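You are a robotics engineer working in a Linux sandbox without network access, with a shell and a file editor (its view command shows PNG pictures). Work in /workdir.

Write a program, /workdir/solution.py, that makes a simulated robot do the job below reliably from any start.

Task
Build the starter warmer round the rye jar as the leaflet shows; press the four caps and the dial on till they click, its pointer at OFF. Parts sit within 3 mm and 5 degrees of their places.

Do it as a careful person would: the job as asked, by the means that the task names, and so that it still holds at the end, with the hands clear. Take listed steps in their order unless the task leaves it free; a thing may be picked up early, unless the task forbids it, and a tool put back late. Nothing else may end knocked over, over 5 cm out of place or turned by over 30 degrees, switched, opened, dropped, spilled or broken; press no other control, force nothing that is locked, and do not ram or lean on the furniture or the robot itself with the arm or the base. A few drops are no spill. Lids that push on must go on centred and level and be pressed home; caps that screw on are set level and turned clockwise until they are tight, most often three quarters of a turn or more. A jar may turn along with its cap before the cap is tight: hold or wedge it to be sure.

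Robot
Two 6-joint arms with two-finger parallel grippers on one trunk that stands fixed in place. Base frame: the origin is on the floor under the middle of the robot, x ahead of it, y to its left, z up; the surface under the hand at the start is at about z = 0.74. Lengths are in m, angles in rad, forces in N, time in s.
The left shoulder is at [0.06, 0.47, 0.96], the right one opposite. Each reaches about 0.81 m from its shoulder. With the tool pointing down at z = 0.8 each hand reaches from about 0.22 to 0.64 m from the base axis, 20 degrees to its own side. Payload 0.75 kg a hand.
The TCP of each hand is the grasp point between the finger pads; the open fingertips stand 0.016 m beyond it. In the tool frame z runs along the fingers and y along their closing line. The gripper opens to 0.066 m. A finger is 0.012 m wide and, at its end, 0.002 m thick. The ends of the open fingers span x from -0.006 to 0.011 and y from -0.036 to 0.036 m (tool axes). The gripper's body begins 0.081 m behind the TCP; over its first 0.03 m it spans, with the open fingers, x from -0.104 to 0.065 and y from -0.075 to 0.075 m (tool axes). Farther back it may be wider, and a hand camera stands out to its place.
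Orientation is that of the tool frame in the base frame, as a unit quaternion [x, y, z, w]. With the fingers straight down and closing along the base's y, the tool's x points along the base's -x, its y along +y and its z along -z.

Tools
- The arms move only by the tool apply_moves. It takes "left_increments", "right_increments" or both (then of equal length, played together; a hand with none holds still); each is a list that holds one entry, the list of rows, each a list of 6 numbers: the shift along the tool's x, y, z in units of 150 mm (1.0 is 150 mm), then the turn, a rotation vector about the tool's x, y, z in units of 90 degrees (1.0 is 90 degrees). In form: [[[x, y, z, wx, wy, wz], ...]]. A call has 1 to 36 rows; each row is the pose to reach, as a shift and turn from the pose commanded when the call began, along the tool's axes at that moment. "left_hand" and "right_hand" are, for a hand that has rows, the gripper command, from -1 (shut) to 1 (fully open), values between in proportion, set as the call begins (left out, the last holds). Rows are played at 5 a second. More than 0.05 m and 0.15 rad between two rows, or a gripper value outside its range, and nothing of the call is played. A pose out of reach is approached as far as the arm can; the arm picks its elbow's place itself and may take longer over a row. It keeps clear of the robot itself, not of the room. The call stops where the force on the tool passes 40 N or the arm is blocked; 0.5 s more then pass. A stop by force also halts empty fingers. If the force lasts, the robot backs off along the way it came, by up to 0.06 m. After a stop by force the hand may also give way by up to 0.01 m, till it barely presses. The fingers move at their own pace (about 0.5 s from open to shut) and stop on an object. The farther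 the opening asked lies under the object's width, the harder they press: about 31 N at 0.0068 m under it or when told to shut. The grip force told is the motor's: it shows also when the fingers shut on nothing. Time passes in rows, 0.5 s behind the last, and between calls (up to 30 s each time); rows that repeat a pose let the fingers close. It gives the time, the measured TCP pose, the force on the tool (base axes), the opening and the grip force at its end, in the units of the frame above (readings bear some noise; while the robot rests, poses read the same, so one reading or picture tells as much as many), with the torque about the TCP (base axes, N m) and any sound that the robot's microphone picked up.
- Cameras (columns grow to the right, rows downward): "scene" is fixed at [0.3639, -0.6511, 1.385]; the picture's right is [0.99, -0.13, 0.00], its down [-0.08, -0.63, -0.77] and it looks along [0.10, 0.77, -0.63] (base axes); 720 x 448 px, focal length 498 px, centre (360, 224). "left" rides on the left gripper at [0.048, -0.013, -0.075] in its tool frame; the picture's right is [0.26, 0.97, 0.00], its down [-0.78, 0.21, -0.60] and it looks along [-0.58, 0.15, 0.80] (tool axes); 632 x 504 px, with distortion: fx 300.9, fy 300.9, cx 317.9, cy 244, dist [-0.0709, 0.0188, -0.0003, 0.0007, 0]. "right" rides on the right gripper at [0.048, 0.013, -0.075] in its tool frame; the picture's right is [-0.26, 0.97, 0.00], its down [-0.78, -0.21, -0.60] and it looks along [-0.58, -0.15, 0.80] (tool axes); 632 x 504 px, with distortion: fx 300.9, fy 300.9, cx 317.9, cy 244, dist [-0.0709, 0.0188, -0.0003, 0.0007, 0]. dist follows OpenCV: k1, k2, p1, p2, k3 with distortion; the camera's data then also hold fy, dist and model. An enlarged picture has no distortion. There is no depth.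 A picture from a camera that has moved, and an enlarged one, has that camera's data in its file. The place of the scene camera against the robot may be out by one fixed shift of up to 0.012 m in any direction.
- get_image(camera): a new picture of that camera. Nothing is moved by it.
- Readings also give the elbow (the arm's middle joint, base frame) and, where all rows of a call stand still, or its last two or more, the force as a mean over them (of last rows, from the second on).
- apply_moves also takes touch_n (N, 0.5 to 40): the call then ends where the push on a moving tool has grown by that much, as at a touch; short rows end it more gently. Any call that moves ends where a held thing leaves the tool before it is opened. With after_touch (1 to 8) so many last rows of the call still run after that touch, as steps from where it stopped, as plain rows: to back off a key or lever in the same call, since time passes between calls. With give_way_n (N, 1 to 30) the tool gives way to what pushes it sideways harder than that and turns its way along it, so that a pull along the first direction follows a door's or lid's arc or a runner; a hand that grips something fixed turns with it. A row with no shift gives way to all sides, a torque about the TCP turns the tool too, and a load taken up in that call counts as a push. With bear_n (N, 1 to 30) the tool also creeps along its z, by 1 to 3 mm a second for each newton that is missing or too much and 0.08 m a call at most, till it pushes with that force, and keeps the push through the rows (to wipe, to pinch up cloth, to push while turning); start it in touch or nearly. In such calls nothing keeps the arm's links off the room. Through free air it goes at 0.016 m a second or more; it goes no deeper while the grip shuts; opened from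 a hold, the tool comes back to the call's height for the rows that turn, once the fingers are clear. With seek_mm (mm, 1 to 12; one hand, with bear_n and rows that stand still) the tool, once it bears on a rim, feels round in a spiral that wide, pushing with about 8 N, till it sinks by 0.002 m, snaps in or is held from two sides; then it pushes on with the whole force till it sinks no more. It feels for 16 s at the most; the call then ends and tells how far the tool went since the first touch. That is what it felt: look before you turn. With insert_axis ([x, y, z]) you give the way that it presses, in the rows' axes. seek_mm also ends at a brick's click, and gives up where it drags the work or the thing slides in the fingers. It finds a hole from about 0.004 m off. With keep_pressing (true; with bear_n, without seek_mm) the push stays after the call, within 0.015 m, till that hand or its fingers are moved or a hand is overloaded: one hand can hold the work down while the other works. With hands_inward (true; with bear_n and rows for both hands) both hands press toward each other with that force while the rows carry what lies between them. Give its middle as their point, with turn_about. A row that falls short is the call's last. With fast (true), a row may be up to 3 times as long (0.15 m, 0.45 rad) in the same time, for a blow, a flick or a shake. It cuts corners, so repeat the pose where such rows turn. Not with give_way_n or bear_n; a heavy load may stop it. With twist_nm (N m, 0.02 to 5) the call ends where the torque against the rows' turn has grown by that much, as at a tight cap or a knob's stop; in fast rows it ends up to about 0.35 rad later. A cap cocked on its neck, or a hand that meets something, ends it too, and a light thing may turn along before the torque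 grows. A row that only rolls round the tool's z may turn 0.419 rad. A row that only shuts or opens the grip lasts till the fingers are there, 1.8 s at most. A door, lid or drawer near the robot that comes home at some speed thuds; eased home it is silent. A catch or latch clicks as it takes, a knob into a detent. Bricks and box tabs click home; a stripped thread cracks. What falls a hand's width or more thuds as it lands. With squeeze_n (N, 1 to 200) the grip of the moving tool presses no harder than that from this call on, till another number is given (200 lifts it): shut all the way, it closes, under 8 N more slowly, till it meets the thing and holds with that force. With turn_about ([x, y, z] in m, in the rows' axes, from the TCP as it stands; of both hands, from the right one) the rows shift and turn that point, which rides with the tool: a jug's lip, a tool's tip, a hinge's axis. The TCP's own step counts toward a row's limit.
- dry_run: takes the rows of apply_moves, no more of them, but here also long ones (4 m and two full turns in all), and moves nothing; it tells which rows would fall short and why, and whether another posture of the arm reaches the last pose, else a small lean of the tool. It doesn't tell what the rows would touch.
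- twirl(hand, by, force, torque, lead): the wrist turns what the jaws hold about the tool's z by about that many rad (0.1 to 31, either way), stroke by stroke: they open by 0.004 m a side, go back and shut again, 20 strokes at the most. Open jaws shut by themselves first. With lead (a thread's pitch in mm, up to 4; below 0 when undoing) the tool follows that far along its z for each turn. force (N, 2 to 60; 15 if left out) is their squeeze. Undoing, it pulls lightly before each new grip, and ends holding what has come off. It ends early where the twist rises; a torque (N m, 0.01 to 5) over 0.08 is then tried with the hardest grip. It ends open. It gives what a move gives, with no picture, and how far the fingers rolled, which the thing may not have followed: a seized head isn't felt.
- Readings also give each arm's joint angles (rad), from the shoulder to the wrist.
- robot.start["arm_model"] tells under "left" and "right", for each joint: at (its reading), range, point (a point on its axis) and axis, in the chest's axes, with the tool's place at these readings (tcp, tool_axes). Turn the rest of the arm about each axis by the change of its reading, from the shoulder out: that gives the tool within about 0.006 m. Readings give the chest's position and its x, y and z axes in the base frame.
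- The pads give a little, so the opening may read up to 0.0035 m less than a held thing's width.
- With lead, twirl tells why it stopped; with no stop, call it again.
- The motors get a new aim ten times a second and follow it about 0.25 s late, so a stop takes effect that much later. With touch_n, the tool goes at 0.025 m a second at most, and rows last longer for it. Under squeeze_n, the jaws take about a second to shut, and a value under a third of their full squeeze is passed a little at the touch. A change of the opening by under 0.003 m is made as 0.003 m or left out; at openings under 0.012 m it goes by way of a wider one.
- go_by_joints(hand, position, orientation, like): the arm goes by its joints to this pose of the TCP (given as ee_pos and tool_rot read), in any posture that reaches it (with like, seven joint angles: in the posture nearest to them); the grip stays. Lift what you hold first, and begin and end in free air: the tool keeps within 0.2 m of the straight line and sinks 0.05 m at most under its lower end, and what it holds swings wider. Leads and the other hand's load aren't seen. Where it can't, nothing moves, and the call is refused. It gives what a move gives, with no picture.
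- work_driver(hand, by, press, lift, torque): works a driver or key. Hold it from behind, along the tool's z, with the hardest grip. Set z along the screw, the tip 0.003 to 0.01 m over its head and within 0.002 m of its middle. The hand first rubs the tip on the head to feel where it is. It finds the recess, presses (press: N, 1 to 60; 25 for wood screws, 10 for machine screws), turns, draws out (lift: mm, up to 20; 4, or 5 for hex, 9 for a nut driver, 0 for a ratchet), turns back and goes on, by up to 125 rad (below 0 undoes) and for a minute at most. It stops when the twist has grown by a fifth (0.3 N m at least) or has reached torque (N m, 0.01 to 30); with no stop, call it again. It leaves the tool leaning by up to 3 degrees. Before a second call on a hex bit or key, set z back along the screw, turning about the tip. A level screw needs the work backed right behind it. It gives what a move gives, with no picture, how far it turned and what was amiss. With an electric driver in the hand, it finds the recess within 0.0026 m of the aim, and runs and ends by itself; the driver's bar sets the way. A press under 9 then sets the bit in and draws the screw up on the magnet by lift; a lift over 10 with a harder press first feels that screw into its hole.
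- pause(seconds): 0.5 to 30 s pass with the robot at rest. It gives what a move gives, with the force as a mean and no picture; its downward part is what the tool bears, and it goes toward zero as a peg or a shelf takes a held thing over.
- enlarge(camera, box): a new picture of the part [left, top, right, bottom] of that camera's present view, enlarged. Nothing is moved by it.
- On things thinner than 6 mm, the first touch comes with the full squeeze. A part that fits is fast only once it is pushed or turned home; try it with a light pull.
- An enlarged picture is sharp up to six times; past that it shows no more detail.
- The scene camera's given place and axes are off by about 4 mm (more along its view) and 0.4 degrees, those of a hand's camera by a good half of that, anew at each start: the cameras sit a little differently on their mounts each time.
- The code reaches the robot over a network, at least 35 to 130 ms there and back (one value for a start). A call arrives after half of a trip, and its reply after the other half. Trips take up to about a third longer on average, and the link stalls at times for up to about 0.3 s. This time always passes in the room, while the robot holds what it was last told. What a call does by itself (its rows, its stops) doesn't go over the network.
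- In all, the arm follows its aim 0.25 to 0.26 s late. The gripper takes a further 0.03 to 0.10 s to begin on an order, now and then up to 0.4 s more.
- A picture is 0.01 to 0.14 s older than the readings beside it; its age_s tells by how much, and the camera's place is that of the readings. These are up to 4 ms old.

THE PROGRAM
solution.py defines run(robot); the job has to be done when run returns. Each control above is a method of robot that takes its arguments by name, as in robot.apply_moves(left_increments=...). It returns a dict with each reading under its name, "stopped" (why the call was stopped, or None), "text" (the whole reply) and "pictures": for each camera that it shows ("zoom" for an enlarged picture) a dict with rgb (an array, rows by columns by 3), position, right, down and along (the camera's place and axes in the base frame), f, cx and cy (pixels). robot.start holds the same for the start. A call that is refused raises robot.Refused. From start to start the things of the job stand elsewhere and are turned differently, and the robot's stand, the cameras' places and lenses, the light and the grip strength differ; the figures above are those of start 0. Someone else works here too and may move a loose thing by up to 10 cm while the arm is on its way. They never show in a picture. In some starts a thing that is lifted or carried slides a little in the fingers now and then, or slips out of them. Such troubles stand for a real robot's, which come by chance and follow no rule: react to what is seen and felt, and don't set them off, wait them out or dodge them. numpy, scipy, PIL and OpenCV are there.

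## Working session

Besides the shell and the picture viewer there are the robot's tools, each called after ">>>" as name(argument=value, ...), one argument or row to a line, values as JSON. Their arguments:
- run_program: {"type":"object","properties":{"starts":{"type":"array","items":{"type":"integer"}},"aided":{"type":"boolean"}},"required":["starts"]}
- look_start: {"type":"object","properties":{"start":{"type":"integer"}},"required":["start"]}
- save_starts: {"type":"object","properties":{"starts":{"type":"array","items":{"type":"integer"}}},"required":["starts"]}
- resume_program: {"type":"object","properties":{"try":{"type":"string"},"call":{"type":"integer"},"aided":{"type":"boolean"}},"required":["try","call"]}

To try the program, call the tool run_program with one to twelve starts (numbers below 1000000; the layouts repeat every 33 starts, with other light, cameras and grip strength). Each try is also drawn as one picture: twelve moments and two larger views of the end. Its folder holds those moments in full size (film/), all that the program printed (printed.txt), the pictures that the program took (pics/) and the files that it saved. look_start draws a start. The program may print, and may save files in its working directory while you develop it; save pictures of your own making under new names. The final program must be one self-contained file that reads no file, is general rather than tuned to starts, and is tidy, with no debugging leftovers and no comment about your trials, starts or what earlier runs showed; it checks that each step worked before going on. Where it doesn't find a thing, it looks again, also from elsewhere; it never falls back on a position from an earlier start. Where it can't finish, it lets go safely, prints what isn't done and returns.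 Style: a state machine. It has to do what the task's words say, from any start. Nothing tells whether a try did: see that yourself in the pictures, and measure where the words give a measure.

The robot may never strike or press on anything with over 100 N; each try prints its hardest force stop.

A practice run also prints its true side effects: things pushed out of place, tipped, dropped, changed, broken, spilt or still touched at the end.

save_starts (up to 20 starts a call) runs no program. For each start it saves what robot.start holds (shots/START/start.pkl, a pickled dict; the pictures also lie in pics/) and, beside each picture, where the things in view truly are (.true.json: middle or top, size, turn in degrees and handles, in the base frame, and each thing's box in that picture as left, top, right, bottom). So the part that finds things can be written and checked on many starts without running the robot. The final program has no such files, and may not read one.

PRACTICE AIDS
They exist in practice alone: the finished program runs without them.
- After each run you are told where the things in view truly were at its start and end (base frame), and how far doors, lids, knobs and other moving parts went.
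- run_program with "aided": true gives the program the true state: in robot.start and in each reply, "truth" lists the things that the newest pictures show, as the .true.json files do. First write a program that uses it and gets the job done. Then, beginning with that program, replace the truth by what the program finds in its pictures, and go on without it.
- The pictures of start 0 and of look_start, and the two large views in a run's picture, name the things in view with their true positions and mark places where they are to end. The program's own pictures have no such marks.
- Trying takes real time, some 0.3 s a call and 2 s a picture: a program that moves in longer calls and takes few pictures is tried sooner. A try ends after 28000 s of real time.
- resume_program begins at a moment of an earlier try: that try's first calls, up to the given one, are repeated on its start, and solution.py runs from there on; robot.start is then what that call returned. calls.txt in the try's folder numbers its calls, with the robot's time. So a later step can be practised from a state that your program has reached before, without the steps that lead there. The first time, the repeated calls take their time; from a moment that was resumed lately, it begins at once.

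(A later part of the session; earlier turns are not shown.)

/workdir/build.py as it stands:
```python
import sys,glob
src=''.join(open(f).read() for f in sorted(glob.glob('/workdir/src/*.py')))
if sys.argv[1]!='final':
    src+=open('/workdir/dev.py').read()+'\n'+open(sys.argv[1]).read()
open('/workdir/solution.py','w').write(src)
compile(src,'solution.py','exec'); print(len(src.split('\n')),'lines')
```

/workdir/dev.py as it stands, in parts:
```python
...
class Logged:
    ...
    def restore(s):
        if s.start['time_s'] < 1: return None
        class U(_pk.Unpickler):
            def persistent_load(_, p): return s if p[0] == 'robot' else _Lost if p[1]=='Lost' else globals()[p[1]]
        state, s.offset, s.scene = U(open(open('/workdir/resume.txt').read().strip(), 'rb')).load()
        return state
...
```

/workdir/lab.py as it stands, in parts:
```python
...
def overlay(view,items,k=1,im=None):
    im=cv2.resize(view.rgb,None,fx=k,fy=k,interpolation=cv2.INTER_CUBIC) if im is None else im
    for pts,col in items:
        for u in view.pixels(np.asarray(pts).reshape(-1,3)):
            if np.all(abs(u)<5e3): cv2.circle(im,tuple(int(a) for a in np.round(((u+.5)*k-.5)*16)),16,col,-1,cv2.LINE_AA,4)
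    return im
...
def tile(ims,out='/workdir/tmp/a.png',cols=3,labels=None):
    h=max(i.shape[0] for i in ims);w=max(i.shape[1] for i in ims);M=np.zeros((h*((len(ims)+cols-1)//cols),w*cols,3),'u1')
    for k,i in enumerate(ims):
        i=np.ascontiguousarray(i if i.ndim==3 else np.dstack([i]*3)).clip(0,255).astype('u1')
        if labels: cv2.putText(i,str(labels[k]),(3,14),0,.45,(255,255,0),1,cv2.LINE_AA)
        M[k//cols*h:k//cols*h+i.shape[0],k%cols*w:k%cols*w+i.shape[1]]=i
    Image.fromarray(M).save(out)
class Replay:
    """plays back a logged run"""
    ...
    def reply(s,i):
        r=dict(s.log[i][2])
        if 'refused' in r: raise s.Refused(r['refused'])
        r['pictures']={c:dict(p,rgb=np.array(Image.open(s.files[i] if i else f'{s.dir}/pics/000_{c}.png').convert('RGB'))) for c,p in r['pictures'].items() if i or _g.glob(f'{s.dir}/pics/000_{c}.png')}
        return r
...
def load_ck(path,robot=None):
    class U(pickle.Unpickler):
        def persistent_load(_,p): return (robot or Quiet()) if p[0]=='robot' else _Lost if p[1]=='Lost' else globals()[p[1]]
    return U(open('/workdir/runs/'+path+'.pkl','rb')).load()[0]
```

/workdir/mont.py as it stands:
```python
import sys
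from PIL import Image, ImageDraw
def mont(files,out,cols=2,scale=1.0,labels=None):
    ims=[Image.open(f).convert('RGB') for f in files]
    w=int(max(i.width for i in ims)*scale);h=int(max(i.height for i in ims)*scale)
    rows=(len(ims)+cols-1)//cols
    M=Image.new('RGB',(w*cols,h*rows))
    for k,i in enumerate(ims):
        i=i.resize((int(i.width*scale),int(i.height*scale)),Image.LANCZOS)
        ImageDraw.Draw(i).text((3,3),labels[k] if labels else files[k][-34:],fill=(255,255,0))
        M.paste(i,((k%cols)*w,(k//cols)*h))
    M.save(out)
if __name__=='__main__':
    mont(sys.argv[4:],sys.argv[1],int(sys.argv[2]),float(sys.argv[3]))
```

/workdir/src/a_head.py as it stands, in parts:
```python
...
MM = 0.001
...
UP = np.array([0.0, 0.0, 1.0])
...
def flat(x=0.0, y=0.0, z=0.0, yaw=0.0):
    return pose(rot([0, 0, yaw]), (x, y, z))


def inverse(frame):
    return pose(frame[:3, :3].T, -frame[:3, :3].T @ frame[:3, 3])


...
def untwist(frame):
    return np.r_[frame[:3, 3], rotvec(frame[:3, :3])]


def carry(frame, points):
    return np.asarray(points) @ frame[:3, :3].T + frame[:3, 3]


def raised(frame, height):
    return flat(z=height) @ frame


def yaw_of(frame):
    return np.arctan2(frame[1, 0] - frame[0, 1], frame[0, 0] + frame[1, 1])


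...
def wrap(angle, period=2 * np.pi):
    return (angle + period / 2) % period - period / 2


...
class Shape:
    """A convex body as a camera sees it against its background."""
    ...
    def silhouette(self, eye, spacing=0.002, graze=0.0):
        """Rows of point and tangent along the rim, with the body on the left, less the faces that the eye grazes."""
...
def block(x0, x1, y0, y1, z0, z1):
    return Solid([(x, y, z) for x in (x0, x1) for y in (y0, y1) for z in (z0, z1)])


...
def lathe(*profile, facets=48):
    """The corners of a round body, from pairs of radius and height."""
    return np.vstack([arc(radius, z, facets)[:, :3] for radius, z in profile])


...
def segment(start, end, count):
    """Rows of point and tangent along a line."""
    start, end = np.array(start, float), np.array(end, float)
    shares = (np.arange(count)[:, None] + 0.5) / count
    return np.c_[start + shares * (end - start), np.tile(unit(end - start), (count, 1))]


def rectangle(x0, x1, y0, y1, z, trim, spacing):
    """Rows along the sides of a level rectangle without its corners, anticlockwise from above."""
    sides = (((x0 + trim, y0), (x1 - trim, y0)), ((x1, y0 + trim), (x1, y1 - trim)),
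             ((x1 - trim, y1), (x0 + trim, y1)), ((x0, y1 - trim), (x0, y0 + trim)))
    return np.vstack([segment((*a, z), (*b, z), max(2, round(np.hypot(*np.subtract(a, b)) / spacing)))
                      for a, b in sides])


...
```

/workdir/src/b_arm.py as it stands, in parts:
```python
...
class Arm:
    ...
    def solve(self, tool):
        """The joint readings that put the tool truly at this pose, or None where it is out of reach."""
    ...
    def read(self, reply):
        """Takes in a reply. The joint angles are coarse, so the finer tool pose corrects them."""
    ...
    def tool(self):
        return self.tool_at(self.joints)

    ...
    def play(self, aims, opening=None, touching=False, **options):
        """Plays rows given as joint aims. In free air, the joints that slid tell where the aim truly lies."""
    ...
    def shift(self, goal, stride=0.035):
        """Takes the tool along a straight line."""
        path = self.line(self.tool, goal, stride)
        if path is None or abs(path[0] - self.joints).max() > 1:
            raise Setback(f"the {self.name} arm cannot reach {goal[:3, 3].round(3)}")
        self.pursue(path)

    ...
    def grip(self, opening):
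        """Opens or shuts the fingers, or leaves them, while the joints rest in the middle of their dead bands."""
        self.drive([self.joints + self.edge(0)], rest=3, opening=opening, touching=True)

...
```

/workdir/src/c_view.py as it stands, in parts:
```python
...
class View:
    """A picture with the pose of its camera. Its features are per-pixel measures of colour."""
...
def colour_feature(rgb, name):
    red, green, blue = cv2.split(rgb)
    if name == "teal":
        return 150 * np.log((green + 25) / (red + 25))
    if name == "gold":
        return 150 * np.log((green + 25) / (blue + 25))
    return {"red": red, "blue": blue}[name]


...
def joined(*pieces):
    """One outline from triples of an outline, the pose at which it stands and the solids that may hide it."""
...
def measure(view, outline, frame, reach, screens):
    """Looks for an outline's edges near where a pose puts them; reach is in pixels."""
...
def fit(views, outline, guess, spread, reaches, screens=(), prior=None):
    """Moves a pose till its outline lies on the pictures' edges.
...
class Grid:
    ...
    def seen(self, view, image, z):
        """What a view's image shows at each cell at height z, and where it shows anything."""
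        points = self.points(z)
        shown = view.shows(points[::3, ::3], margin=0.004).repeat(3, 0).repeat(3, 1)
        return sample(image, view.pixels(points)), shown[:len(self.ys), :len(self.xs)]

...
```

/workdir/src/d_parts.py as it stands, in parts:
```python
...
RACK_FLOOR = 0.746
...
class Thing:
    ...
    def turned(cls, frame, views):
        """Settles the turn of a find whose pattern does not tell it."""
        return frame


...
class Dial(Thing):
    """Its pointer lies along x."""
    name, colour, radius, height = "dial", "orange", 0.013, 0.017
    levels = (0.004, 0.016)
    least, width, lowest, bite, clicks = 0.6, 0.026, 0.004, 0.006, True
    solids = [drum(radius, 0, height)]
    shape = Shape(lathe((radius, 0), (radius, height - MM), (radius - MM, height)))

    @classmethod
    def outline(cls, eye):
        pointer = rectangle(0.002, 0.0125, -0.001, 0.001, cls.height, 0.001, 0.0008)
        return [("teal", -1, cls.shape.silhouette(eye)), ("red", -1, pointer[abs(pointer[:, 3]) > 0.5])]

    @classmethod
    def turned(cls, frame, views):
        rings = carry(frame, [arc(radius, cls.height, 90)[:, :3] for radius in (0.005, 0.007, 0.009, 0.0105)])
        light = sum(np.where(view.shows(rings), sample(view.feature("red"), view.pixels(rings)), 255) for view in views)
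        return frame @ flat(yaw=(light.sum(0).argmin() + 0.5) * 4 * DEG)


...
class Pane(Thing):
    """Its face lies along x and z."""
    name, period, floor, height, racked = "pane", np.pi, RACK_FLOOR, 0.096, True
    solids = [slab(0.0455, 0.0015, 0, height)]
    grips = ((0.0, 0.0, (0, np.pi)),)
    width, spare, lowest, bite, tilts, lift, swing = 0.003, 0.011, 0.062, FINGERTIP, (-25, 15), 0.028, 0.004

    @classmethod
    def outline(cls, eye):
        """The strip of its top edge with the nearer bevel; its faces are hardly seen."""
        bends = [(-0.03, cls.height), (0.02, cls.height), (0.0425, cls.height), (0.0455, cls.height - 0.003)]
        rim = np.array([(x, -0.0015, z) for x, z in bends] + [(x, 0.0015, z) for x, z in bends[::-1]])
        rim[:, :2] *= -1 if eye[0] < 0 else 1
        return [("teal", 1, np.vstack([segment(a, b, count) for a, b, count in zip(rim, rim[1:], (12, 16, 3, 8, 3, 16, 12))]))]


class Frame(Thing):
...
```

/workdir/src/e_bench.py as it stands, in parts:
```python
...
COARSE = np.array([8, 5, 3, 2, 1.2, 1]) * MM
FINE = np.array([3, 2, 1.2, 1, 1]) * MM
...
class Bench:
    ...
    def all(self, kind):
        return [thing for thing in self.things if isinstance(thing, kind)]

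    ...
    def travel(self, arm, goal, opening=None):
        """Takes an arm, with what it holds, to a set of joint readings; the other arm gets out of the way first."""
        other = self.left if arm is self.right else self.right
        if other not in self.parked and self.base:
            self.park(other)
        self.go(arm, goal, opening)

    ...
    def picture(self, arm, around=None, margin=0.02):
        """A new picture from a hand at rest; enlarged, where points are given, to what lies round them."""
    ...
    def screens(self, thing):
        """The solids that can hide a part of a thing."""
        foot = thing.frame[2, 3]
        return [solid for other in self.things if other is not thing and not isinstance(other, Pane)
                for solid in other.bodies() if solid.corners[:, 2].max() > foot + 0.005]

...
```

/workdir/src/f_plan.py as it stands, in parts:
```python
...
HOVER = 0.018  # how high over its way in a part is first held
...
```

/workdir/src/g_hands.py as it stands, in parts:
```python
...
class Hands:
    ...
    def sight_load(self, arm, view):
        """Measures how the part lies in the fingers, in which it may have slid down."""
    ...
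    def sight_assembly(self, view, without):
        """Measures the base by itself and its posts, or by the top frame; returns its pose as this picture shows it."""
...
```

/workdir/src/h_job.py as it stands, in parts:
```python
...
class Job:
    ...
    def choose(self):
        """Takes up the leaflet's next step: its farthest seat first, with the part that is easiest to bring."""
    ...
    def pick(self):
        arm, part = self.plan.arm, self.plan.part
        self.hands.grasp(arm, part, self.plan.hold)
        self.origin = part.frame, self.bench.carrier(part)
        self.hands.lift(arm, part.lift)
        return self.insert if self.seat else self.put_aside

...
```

View /workdir/tmp/a.png

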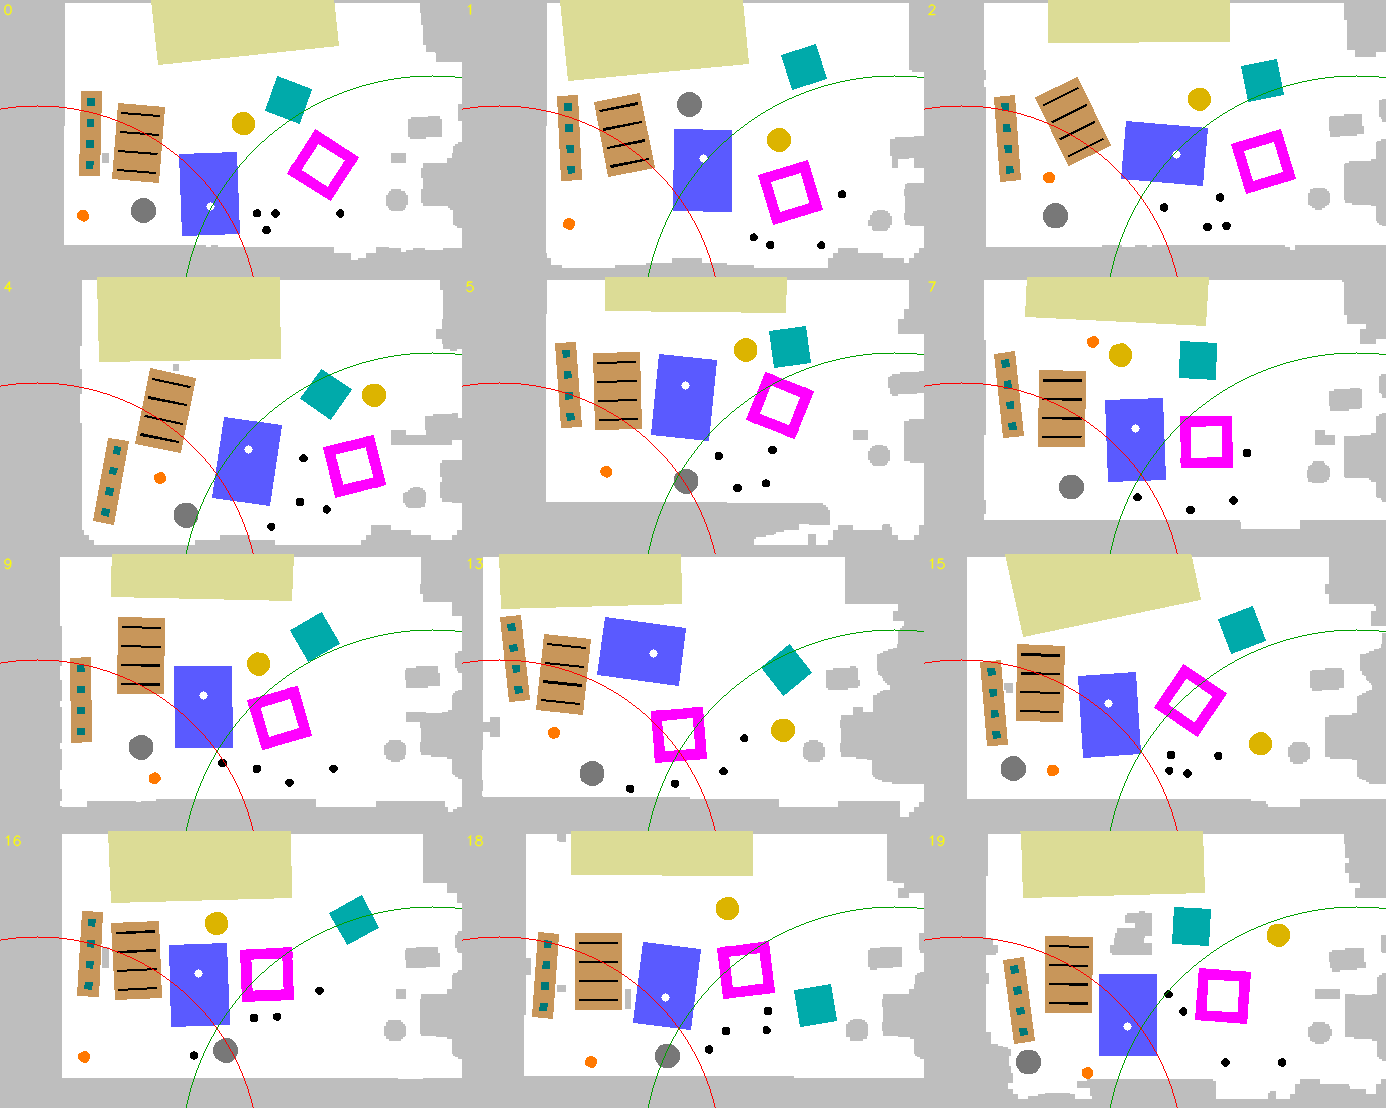

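```bash
cd /workdir && cat > exp/r_seek.py <<'E'
def seek(arm,force,mm):
    down=arm.tool[:3,:3].T@-UP
    t0=arm.tool
    r=arm.play([arm.aim],touching=True,bear_n=force,seek_mm=mm,insert_axis=down.tolist())
    arm.aim=arm.joints+arm.band.mean(0)
    print('   seek',r['stopped'],((arm.tool[:3,3]-t0[:3,3])*1e3).round(1),arm.force)
def dev_run(robot):
    job,name=robot.restore()
    job.choose();job.pick()
    arm,seat,bench,h=job.plan.arm,job.seat,job.bench,job.hands;base=bench.base;part=arm.load
    turn = yaw_of(inverse(base.frame @ seat.place) @ job.plan.target)
    place=seat.place @ flat(yaw=turn - (wrap(turn, seat.period) if seat.period else 0))
    bench.travel(arm, arm.solve(raised(bench.base.frame @ place, seat.rise + HOVER) @ arm.hold))
    for off in ((2.5,0),(0,-3),(-2,2),(-3.5,-1),(0,0)):
        view=bench.picture(arm);h.sight_load(arm,view);target=h.sight_assembly(view,part)@place
        arm.shift(raised(target@flat(*np.multiply(off,MM)),seat.rise+.004)@arm.hold,stride=.005)
        m=lambda:(untwist(inverse(target)@arm.tool@inverse(arm.hold))*1e3).round(1)
        print('off',off,m())
        seek(arm,8,4)
        print('  after',m())
        arm.grip(None);print('  rest',m(),arm.force)
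        arm.shift(raised(target,seat.rise+HOVER)@arm.hold,stride=.008);print('  up',m())
E
python3 build.py exp/r_seek.py; echo /workdir/runs/022_start0/ck_106.pkl > resume.txt
```

```text
2019 lines
```

>>> resume_program(
  try="022_start0",
  call=106,
)

```text
start 0: the program ran to its end; ended at 275 s after 32 calls; force stops 0; side effects: sw dial is still touched; picture: runs/023_start0/film.png
truly, at the start (base frame, m): warmer base middle [0.378, 0.064, 0.762], turned 93.0 degrees; heat plate middle [0.338, 0.223, 0.746], turned -98.0 degrees; rye starter jar middle [0.548, -0.014, 0.778], turned 30.0 degrees; corner post middle [0.446, 0.35, 0.813], turned -90.0 degrees; warmer pane middle [0.432, 0.239, 0.794], turned -94.0 degrees; corner post middle [0.496, 0.35, 0.813], turned -90.0 degrees; warmer pane middle [0.477, 0.236, 0.794], turned -94.0 degrees; corner post middle [0.546, 0.35, 0.813], turned -90.0 degrees; warmer pane middle [0.522, 0.233, 0.794], turned -94.0 degrees; corner post middle [0.596, 0.35, 0.813], turned -90.0 degrees; warmer pane middle [0.567, 0.23, 0.794], turned -94.0 degrees; top frame middle [0.449, -0.206, 0.744], turned 148.0 degrees; warmer lid middle [0.606, -0.122, 0.755], turned 71.0 degrees; post cap middle [0.293, -0.072, 0.746], turned -91.0 degrees; post cap middle [0.334, -0.049, 0.746], turned -169.0 degrees; post cap middle [0.333, -0.093, 0.746], turned -34.0 degrees
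truly, at the end (base frame, m): warmer base middle [0.339, 0.052, 0.768], turned 97.0 degrees; heat plate middle [0.338, 0.223, 0.746], turned -98.0 degrees; rye starter jar middle [0.548, -0.014, 0.778], turned 30.0 degrees; corner post middle [0.446, 0.35, 0.813], turned -90.0 degrees; warmer pane middle [0.432, 0.239, 0.794], turned -94.0 degrees; corner post middle [0.496, 0.35, 0.813], turned -90.0 degrees; warmer pane middle [0.477, 0.236, 0.794], turned -94.0 degrees; corner post middle [0.546, 0.35, 0.813], turned -90.0 degrees; warmer pane middle [0.522, 0.233, 0.794], turned -94.0 degrees; corner post middle [0.596, 0.35, 0.813], turned -90.0 degrees; warmer pane middle [0.567, 0.23, 0.794], turned -94.0 degrees; top frame middle [0.449, -0.206, 0.744], turned 148.0 degrees; warmer lid middle [0.606, -0.122, 0.755], turned 71.0 degrees; post cap middle [0.333, -0.093, 0.746], turned -34.0 degrees; post cap middle [0.334, -0.247, 0.746], turned 43.0 degrees; heat dial middle [0.398, 0.094, 0.791], turned 97.0 degrees
 0.3 -0.2 -6.5 -1.5 15.4] 25.8
   hold [ -0.1  -0.2   0.2   0.5 -14.6  -1.2] 0.98 55
   base [-0.4 -0.2  0.4 -0.8  0.4 -2.4] 0.89 64
off (2.5, 0) [ 3.7 -0.6 12.5 -4.2 -1.9  2.4]
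   [125 250.1s] the left tool went since the first touch: [0.0035, 0.0001, -0.01] | stopped in row 1 (left hand): it sank and bears again, or is held from two sides; the commanded pose is now the measured one
   seek stopped in row 1 (left hand): it sank and bears again, or is held from two sides; the commanded pose is now the measured one [  4.1  -0.6 -13.1] [-1.2  1.4  5.1]
  after [-0.3  0.4 -0.6  7.4 -2.9 -1.2]
  rest [-0.3  0.4 -0.5  7.6 -3.2 -1. ] [-0.8 -0.1  3.1]
  up [ 0.7 -2.3 23.7 -2.7 -5.5 -2.5]
   hold [  0.3  -0.   -0.6   0.2 -21.9  -5.7] 0.98 55
   base [ 0.1  0.3  0.3 -0.4  0.3  4.3] 0.88 61
off (0, -3) [ 1.5 -3.1 16.5 -6.3  0.9 -2.8]
   [130 257.9s] the left tool went since the first touch: [0.0011, -0.002, -0.0095] | stopped in row 1 (left hand): it sank and bears again, or is held from two sides; the commanded pose is now the measured one
   seek stopped in row 1 (left hand): it sank and bears again, or is held from two sides; the commanded pose is now the measured one [  1.9  -2.5 -16.5] [-0.7  1.4  5.2]
  after [-0.4 -0.2  0.1  8.6  7.3  0. ]
  rest [-0.4 -0.2  0.2  8.6  7.3  0. ] [-0.9  1.4  3. ]
  up [ 0.9 -0.6 24.7 -2.4 -3.3 -1.3]
   hold [ 0.1 -0.1 -0.1 -0.8 -2.9  1.2] 0.96 54
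   base [ 0.2  0.2  0.2 -0.3  0.2  4.1] 0.89 62
off (-2, 2) [-1.   1.8 16.1 -5.1 -2.5 -0.4]
   [135 272.3s] the left tool went since the first touch: [-0.0031, 0.004, -0.011] | heard: snap | stopped in row 1 (left hand): it sank and bears again, or is held from two sides; the commanded pose is now the measured one
   seek stopped in row 1 (left hand): it sank and bears again, or is held from two sides; the commanded pose is now the measured one [ -1.1   1.8 -16.7] [-1.9  2.1  0.5]
  after [-0.3  0.4 -0.6 19.4  9.7  5.7]
  rest [-0.3  0.3 -0.6 19.3  9.6  5.7] [-2.3  1.2 -1.5]
  up [  5.5  -4.4   9.3 -29.2 -24.6   2.7]
   hold [  1.3  -0.1  -0.    7.2 -58.7 -30.3] 1.0 56
   base [-0.4  1.3 -0.3  0.1  0.1  2. ] 0.16 9
Traceback (most recent call last):
  File "solution.py", line 1991, in run
    try: dev_run(robot)
  File "solution.py", line 2011, in dev_run
    view=bench.picture(arm);h.sight_load(arm,view);target=h.sight_assembly(view,part)@place
  File "solution.py", line 1605, in sight_assembly
    raise Lost(base, "is not where it was")
<run_path>.Lost: the base is not where it was
```

```bash
cd /workdir
python3 mont.py tmp/a.png 2 1.1 runs/022_start0/pics/{600_zoom,609_zoom,613_left,615_left}.png
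```

```text
(no output)
```

View /workdir/tmp/a.png

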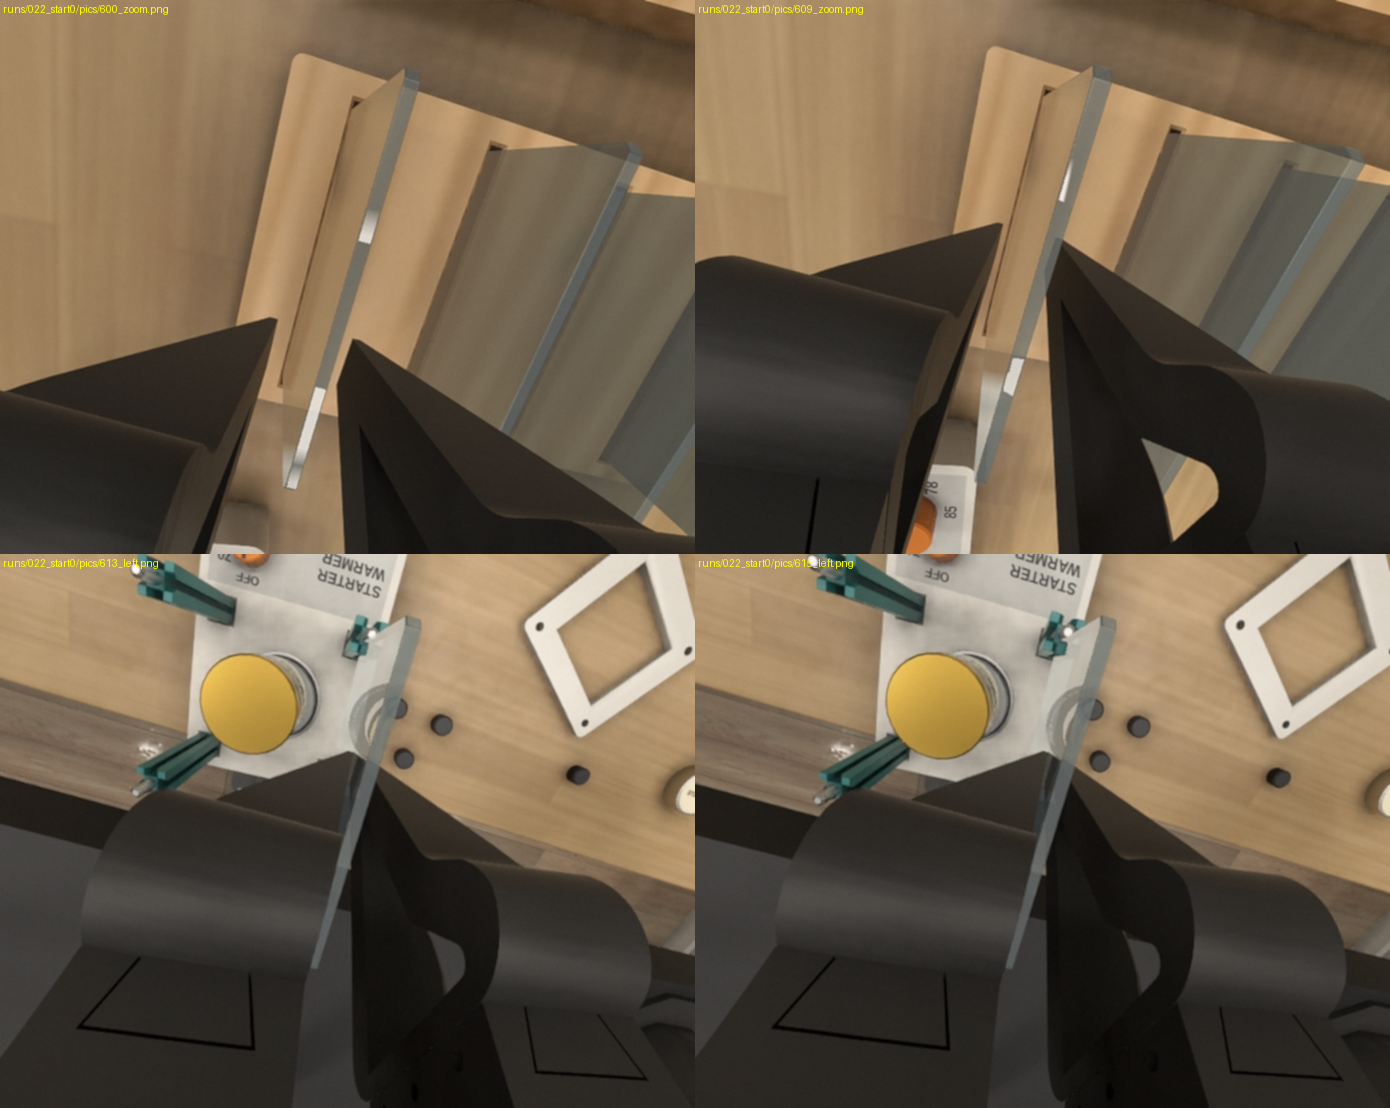

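```bash
cd /workdir && python3 - <<'E'
from PIL import Image
import numpy as np
def row(f,y,x0,x1):
    im=np.array(Image.open(f).convert('RGB')).astype(int);print(f[-12:],y,' '.join('%d,%d,%d'%tuple(im[y,x]) for x in range(x0,x1,3)))
p='runs/022_start0/pics/'
row(p+'613_left.png',85,345,390)
row(p+'613_left.png',350,280,312)
row(p+'613_left.png',240,305,345)
row(p+'652_zoom.png',130,335,385)
row(p+'652_zoom.png',230,305,360)
row(p+'600_zoom.png',130,325,375)
E
```

```text
613_left.png 85 190,184,172 197,190,178 200,194,181 202,195,183 201,195,183 199,194,183 146,146,136 133,136,127 133,136,128 133,135,127 133,135,126 158,145,125 180,154,122 183,155,124 187,158,126
613_left.png 350 67,64,62 68,65,62 68,65,62 81,82,81 93,98,98 95,98,97 59,59,57 61,59,56 61,60,57 61,59,58 62,60,58
613_left.png 240 50,45,37 49,46,40 55,57,56 54,57,56 64,67,65 96,100,99 96,99,98 96,99,98 91,94,94 19,18,17 19,17,14 22,19,17 22,19,16 23,20,17
652_zoom.png 130 204,200,187 204,200,188 206,203,191 152,156,150 139,148,145 141,150,147 141,150,148 143,151,147 188,185,174 200,190,175 141,119,96 141,118,94 146,124,98 151,127,102 154,131,104 157,133,107 158,134,107
652_zoom.png 230 193,191,179 196,192,181 198,194,183 200,198,186 149,154,149 139,149,147 138,147,144 141,150,148 145,150,144 206,199,185 148,133,115 131,109,86 133,111,86 136,114,89 142,117,92 143,118,93 141,117,92 141,116,91 143,118,93
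600_zoom.png 130 152,121,85 157,126,91 157,128,91 158,129,92 162,132,95 162,132,95 162,133,96 162,132,95 155,131,101 125,119,106 121,116,103 120,116,103 119,115,103 124,112,93 171,137,100 173,139,99 179,144,104
```

```bash
cd /workdir && cat >> lab.py <<'E'
def view_at(run,b,i):
    """the view taken at call i of a run, with the bench's calibration"""
    r=Replay(run) if isinstance(run,str) else run
    k=max(j for j in range(i) if 'left_ee_pos' in r.log[j][2])
    for a in b.arms:a.read(r.log[k][2])
    a=b.left if r.log[i][1]['camera']=='left' else b.right
    return View(list(r.reply(i)['pictures'].values())[0],a)
def shots(run,lo,hi):
    r=Replay(run);return [(i,r.log[i][0][0],r.files[i].split('/')[-1][:3]) for i in range(lo,min(hi,len(r.log))) if i in r.files]
def drawn(view,outline,frame,reach=.0012,screens=(),k=1):
    px=np.clip(reach*view.focal/np.linalg.norm(frame[:3,3]-view.eye),1.5,40)
    m=measure(view,outline,frame,px,screens);im=overlay(view,[(carry(frame,m[:,:3]),(255,0,0))],k)
    for r in m:
        if r[7]>5: cv2.circle(im,tuple(int(a) for a in np.round(((r[3:5]+.5)*k-.5)*16)),16,(0,255,0),-1,cv2.LINE_AA,4)
    return im
E
cat > exp/t_dial.py <<'E'
exec(open('/workdir/lab.py').read())
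print(shots('022_start2',206,306))
job,_=load_ck('022_start2/ck_259');b=job.bench;d=b.all(Dial)[0];seat=job.steps[0][0]
ims=[]
for i in (259,281,306):
    v=view_at('022_start2',b,i);g=b.base.frame@seat.place
    g2=Dial.turned(g,[v]);print(yaw_of(inverse(g)@g2))
    f=fit([v],Dial.outline,g2,[.004,.004,.003,.03,.03,.1],COARSE[1:]);print(untwist(inverse(g)@f.frame)*1e3,f.support)
    ims.append(drawn(v,Dial.outline,f.frame))
tile(ims,cols=3)
E
python3 exp/t_dial.py
```

```text
[(206, 'e', '238'), (209, 'e', '241'), (218, 'e', '251'), (222, 'g', '255'), (224, 'g', '257'), (237, 'g', '271'), (258, 'g', '293'), (259, 'e', '294'), (261, 'e', '296'), (270, 'e', '305'), (280, 'g', '316'), (281, 'e', '317'), (283, 'e', '319'), (295, 'e', '331'), (305, 'g', '342')]
0.17453292519943295
[ -0.206   0.055  -1.129  29.786 -19.491  88.196] 0.8068181818181818
-0.17453292519943298
[-0.019 -0.843 -0.128 16.022 15.132  6.074] 0.9651162790697675
-0.10471975511965972
[ 0.369 -0.523 -0.007 14.191 24.85  13.747] 0.9767441860465116
```

View /workdir/tmp/a.png

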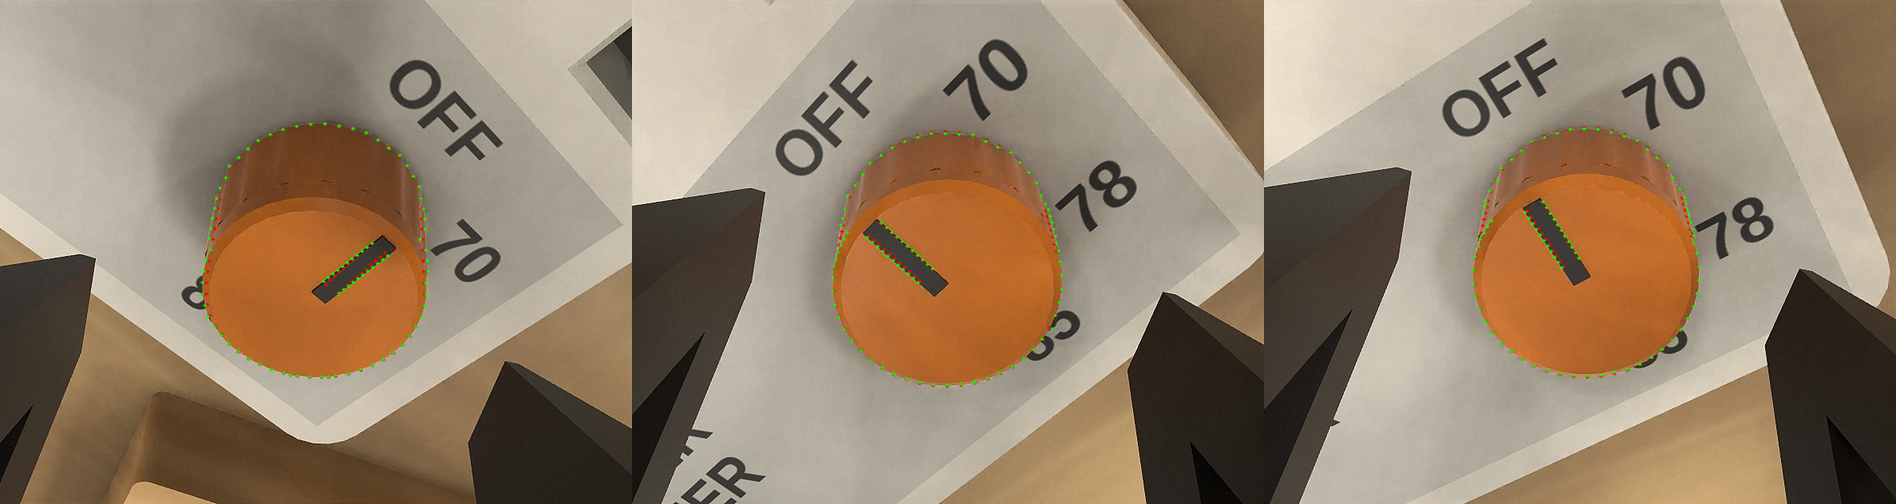

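```bash
cd /workdir && cat > exp/t_dial.py <<'E'
exec(open('/workdir/lab.py').read())
job,_=load_ck('022_start2/ck_259');b=job.bench;seat=job.steps[0][0];g=b.base.frame@seat.place
V=[(view_at('022_start2',b,i),g) for i in (259,261,270,281,283,306)]
j2,_=load_ck('022_start2/ck_206');d=j2.bench.all(Dial)[0]
V+=[(view_at('022_start2',b,i),d.frame) for i in (209,218)]
for top,h,w in ((17,.01,1),(17,.5,1),(17,1,1),(16,1,1),(16.5,1,1),(16,1.5,1),(17,1.5,1),(16,1,.9)):
    body=Shape(lathe((.013,0),(.013,(top-1)*MM),(.012,top*MM)));bar=Shape(block(.002,.0125,-w*MM,w*MM,top*MM,(top+h)*MM).corners)
    def outline(eye):
        rows=bar.silhouette(eye,.0006)
        return [("teal",-1,body.silhouette(eye)),("red",-1,rows[abs(rows[:,3])>.5])]
    R=[fit([v],outline,Dial.turned(g,[v]),[.004,.004,.003,.004,.004,.3],COARSE[1:]) for v,g in V]
    print(top,h,w,'yaw',np.array([yaw_of(inverse(g)@f.frame)*1e3 for f,(v,g) in zip(R,V)]).round(0),'z',np.array([(f.frame[2,3]-g[2,3])*1e3 for f,(v,g) in zip(R,V)]).round(1),np.array([f.support for f in R]).round(2))
E
python3 exp/t_dial.py
```

```text
17 0.01 1 yaw [ 35.   1. -12.  -8.  -3.  -3. 222. 237.] z [-1.   0.4 -0.5 -0.4  0.2 -0.2 -1.3 -1.8] [0.86 0.99 0.93 0.97 0.93 0.97 0.95 0.78]
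17 0.5 1 yaw [ 26.  -3.  -8.  -7.  -4.  -3. 215. 225.] z [-1.1  0.4 -0.5 -0.4  0.3 -0.2 -1.2 -1.8] [0.9  0.99 0.93 0.98 0.95 0.97 0.99 0.87]
17 1 1 yaw [ 31.  -8. -11. -11.  -6.  -5. 214. 237.] z [-1.2  0.4 -0.7 -0.4  0.3 -0.2 -1.4 -1.8] [0.89 0.99 0.96 0.99 0.96 0.97 0.94 0.86]
16 1 1 yaw [ 26.  -5.  -7.  -5.  -2.  -4. 215. 231.] z [1.  1.8 0.9 1.1 1.7 1.2 0.6 0.1] [0.99 0.98 0.92 0.97 0.94 0.96 1.   0.98]
16.5 1 1 yaw [ 30.  -6. -10.  -8.  -3.  -5. 217. 235.] z [-0.1  1.1  0.1  0.3  1.   0.5 -0.3 -0.8] [0.93 0.98 0.94 0.98 0.94 0.96 0.99 0.9 ]
16 1.5 1 yaw [ 52. -12. -25. -18.  -7. -10. 227. 268.] z [1.  1.7 0.8 1.1 1.7 1.2 0.6 0.1] [0.96 0.98 0.92 0.98 0.95 0.97 1.   0.85]
17 1.5 1 yaw [ 60. -14. -30. -23.  -8. -10. 224. 279.] z [-1.2  0.3 -0.7 -0.4  0.1 -0.3 -1.7 -1.8] [0.83 0.99 0.94 0.99 0.96 0.98 0.9  0.76]
16 1 0.9 yaw [ 25.  -7.  -8.  -6.   2.  -5. 217. 228.] z [1.1 1.8 1.  1.2 1.7 1.2 0.7 0.1] [0.99 0.98 0.92 0.98 0.94 0.97 1.   0.98]
```

```bash
cd /workdir && python3 - <<'E'
import re
s=open('src/d_parts.py').read()
s=s.replace('''    shape = Shape(lathe((radius, 0), (radius, height - MM), (radius - MM, height)))

    @classmethod
    def outline(cls, eye):
        pointer = rectangle(0.002, 0.0125, -0.001, 0.001, cls.height, 0.001, 0.0008)
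        return''','''    shape = Shape(lathe((radius, 0), (radius, 0.0152), (radius - MM, 0.0162)))
    pointer = Shape(block(0.002, 0.0125, -0.00095, 0.00095, 0.0162, height).corners)

    @classmethod
    def outline(cls, eye):
        pointer = cls.pointer.silhouette(eye, 0.0007)
        return''')
s=s.replace('''        """The strip of its top edge with the nearer bevel; its faces are hardly seen."""
        bends = [(-0.03, cls.height), (0.02, cls.height), (0.0425, cls.height), (0.0455, cls.height - 0.003)]
        rim = np.array([(x, -0.0015, z) for x, z in bends] + [(x, 0.0015, z) for x, z in bends[::-1]])
        rim[:, :2] *= -1 if eye[0] < 0 else 1
        return [("teal", 1, np.vstack([segment(a, b, count) for a, b, count in zip(rim, rim[1:], (12, 16, 3, 8, 3, 16, 12))]))]
''','''        """The strip of its top edge with the nearer bevel; its faces are hardly seen."""
        bends = [(-0.0425, cls.height), (0.02, cls.height), (0.0425, cls.height), (0.0455, cls.height - 0.003)]
        rim = np.array([(x, -0.0015, z) for x, z in bends] + [(x, 0.0015, z) for x, z in bends[::-1]])
        rim[:, :2] *= -1 if eye[0] < 0 else 1
        counts = 16, 12, 3, 8, 3, 12, 16, 6
        return [("glass", 1, np.vstack([segment(*side) for side in zip(rim, np.roll(rim, -1, 0), counts)]))]
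''')
s=s.replace('name, period, floor, height, racked = "pane", np.pi, RACK_FLOOR, 0.096, True','name, radius, period, floor, height, racked = "pane", 0.0455, np.pi, RACK_FLOOR, 0.096, True')
open('src/d_parts.py','w').write(s)
s=open('src/c_view.py').read()
s=s.replace('''    return {"red": red''','''    if name == "glass":
        return -np.sqrt((red - 105) ** 2 + (green - 115) ** 2 + (blue - 118) ** 2)
    return {"red": red''')
open('src/c_view.py','w').write(s)
E
cat > exp/t_pane.py <<'E'
exec(open('/workdir/lab.py').read())
print(shots('022_start0',555,610))
job,_=load_ck('022_start0/ck_555');b=job.bench;job.choose();p=job.plan;ims=[]
I=[i for i,_,_ in shots('022_start0',556,608)]
for i in I[:2]:
    v=view_at('022_start0',b,i);f=fit([v],Pane.outline,p.part.frame,[.005,.005,.0015,.004,.004,.05],COARSE,b.screens(p.part));print(untwist(inverse(p.part.frame)@f.frame)*1e3,f.support,f.count);ims.append(drawn(v,Pane.outline,f.frame))
for i in I[2:4]:
    v=view_at('022_start0',b,i);v.fingers=[];o=joined((Pane.outline,inverse(p.hold),()))
    f=fit([v],o,v.tool,[.003,.0015,.003,.002,.03,.03],FINE);print(untwist(inverse(v.tool)@f.frame)*1e3,f.support,f.count,np.sqrt(np.diag(np.linalg.inv(f.information)))*1e3);ims.append(drawn(v,o,f.frame))
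v=view_at('022_start0',b,I[-1]);f=fit([v],Pane.outline,p.target,[.004,.004,.003,.004,.004,.1],COARSE[1:],b.screens(p.part));print(untwist(inverse(p.target)@f.frame)*1e3,f.support,f.count);ims.append(drawn(v,Pane.outline,f.frame))
tile(ims,cols=3)
E
python3 exp/t_pane.py
```

```text
[(555, 'e', '598'), (557, 'e', '600'), (565, 'e', '609'), (569, 'g', '613'), (571, 'g', '615'), (606, 'g', '651'), (607, 'e', '652')]
[-1.237 -0.908  0.772 -0.115 -0.194 -2.146] 0.8823529411764706 45
[-1.016 -1.115  0.738 -0.036 -0.207 -1.339] 0.8780487804878049 36
[-1.131 -0.343 -0.928 -0.027  3.789 -1.301] 0.881578947368421 67 [ 0.249  1.101  0.865 60.743 29.27  11.351]
[-1.12  -0.346 -0.949 -0.025  4.863 -1.499] 0.8552631578947368 65 [ 0.255  1.143  0.886 63.202 29.817 11.83 ]
[ 0.    -0.68   0.147  0.063  0.001 -1.711] 1.0 33
```

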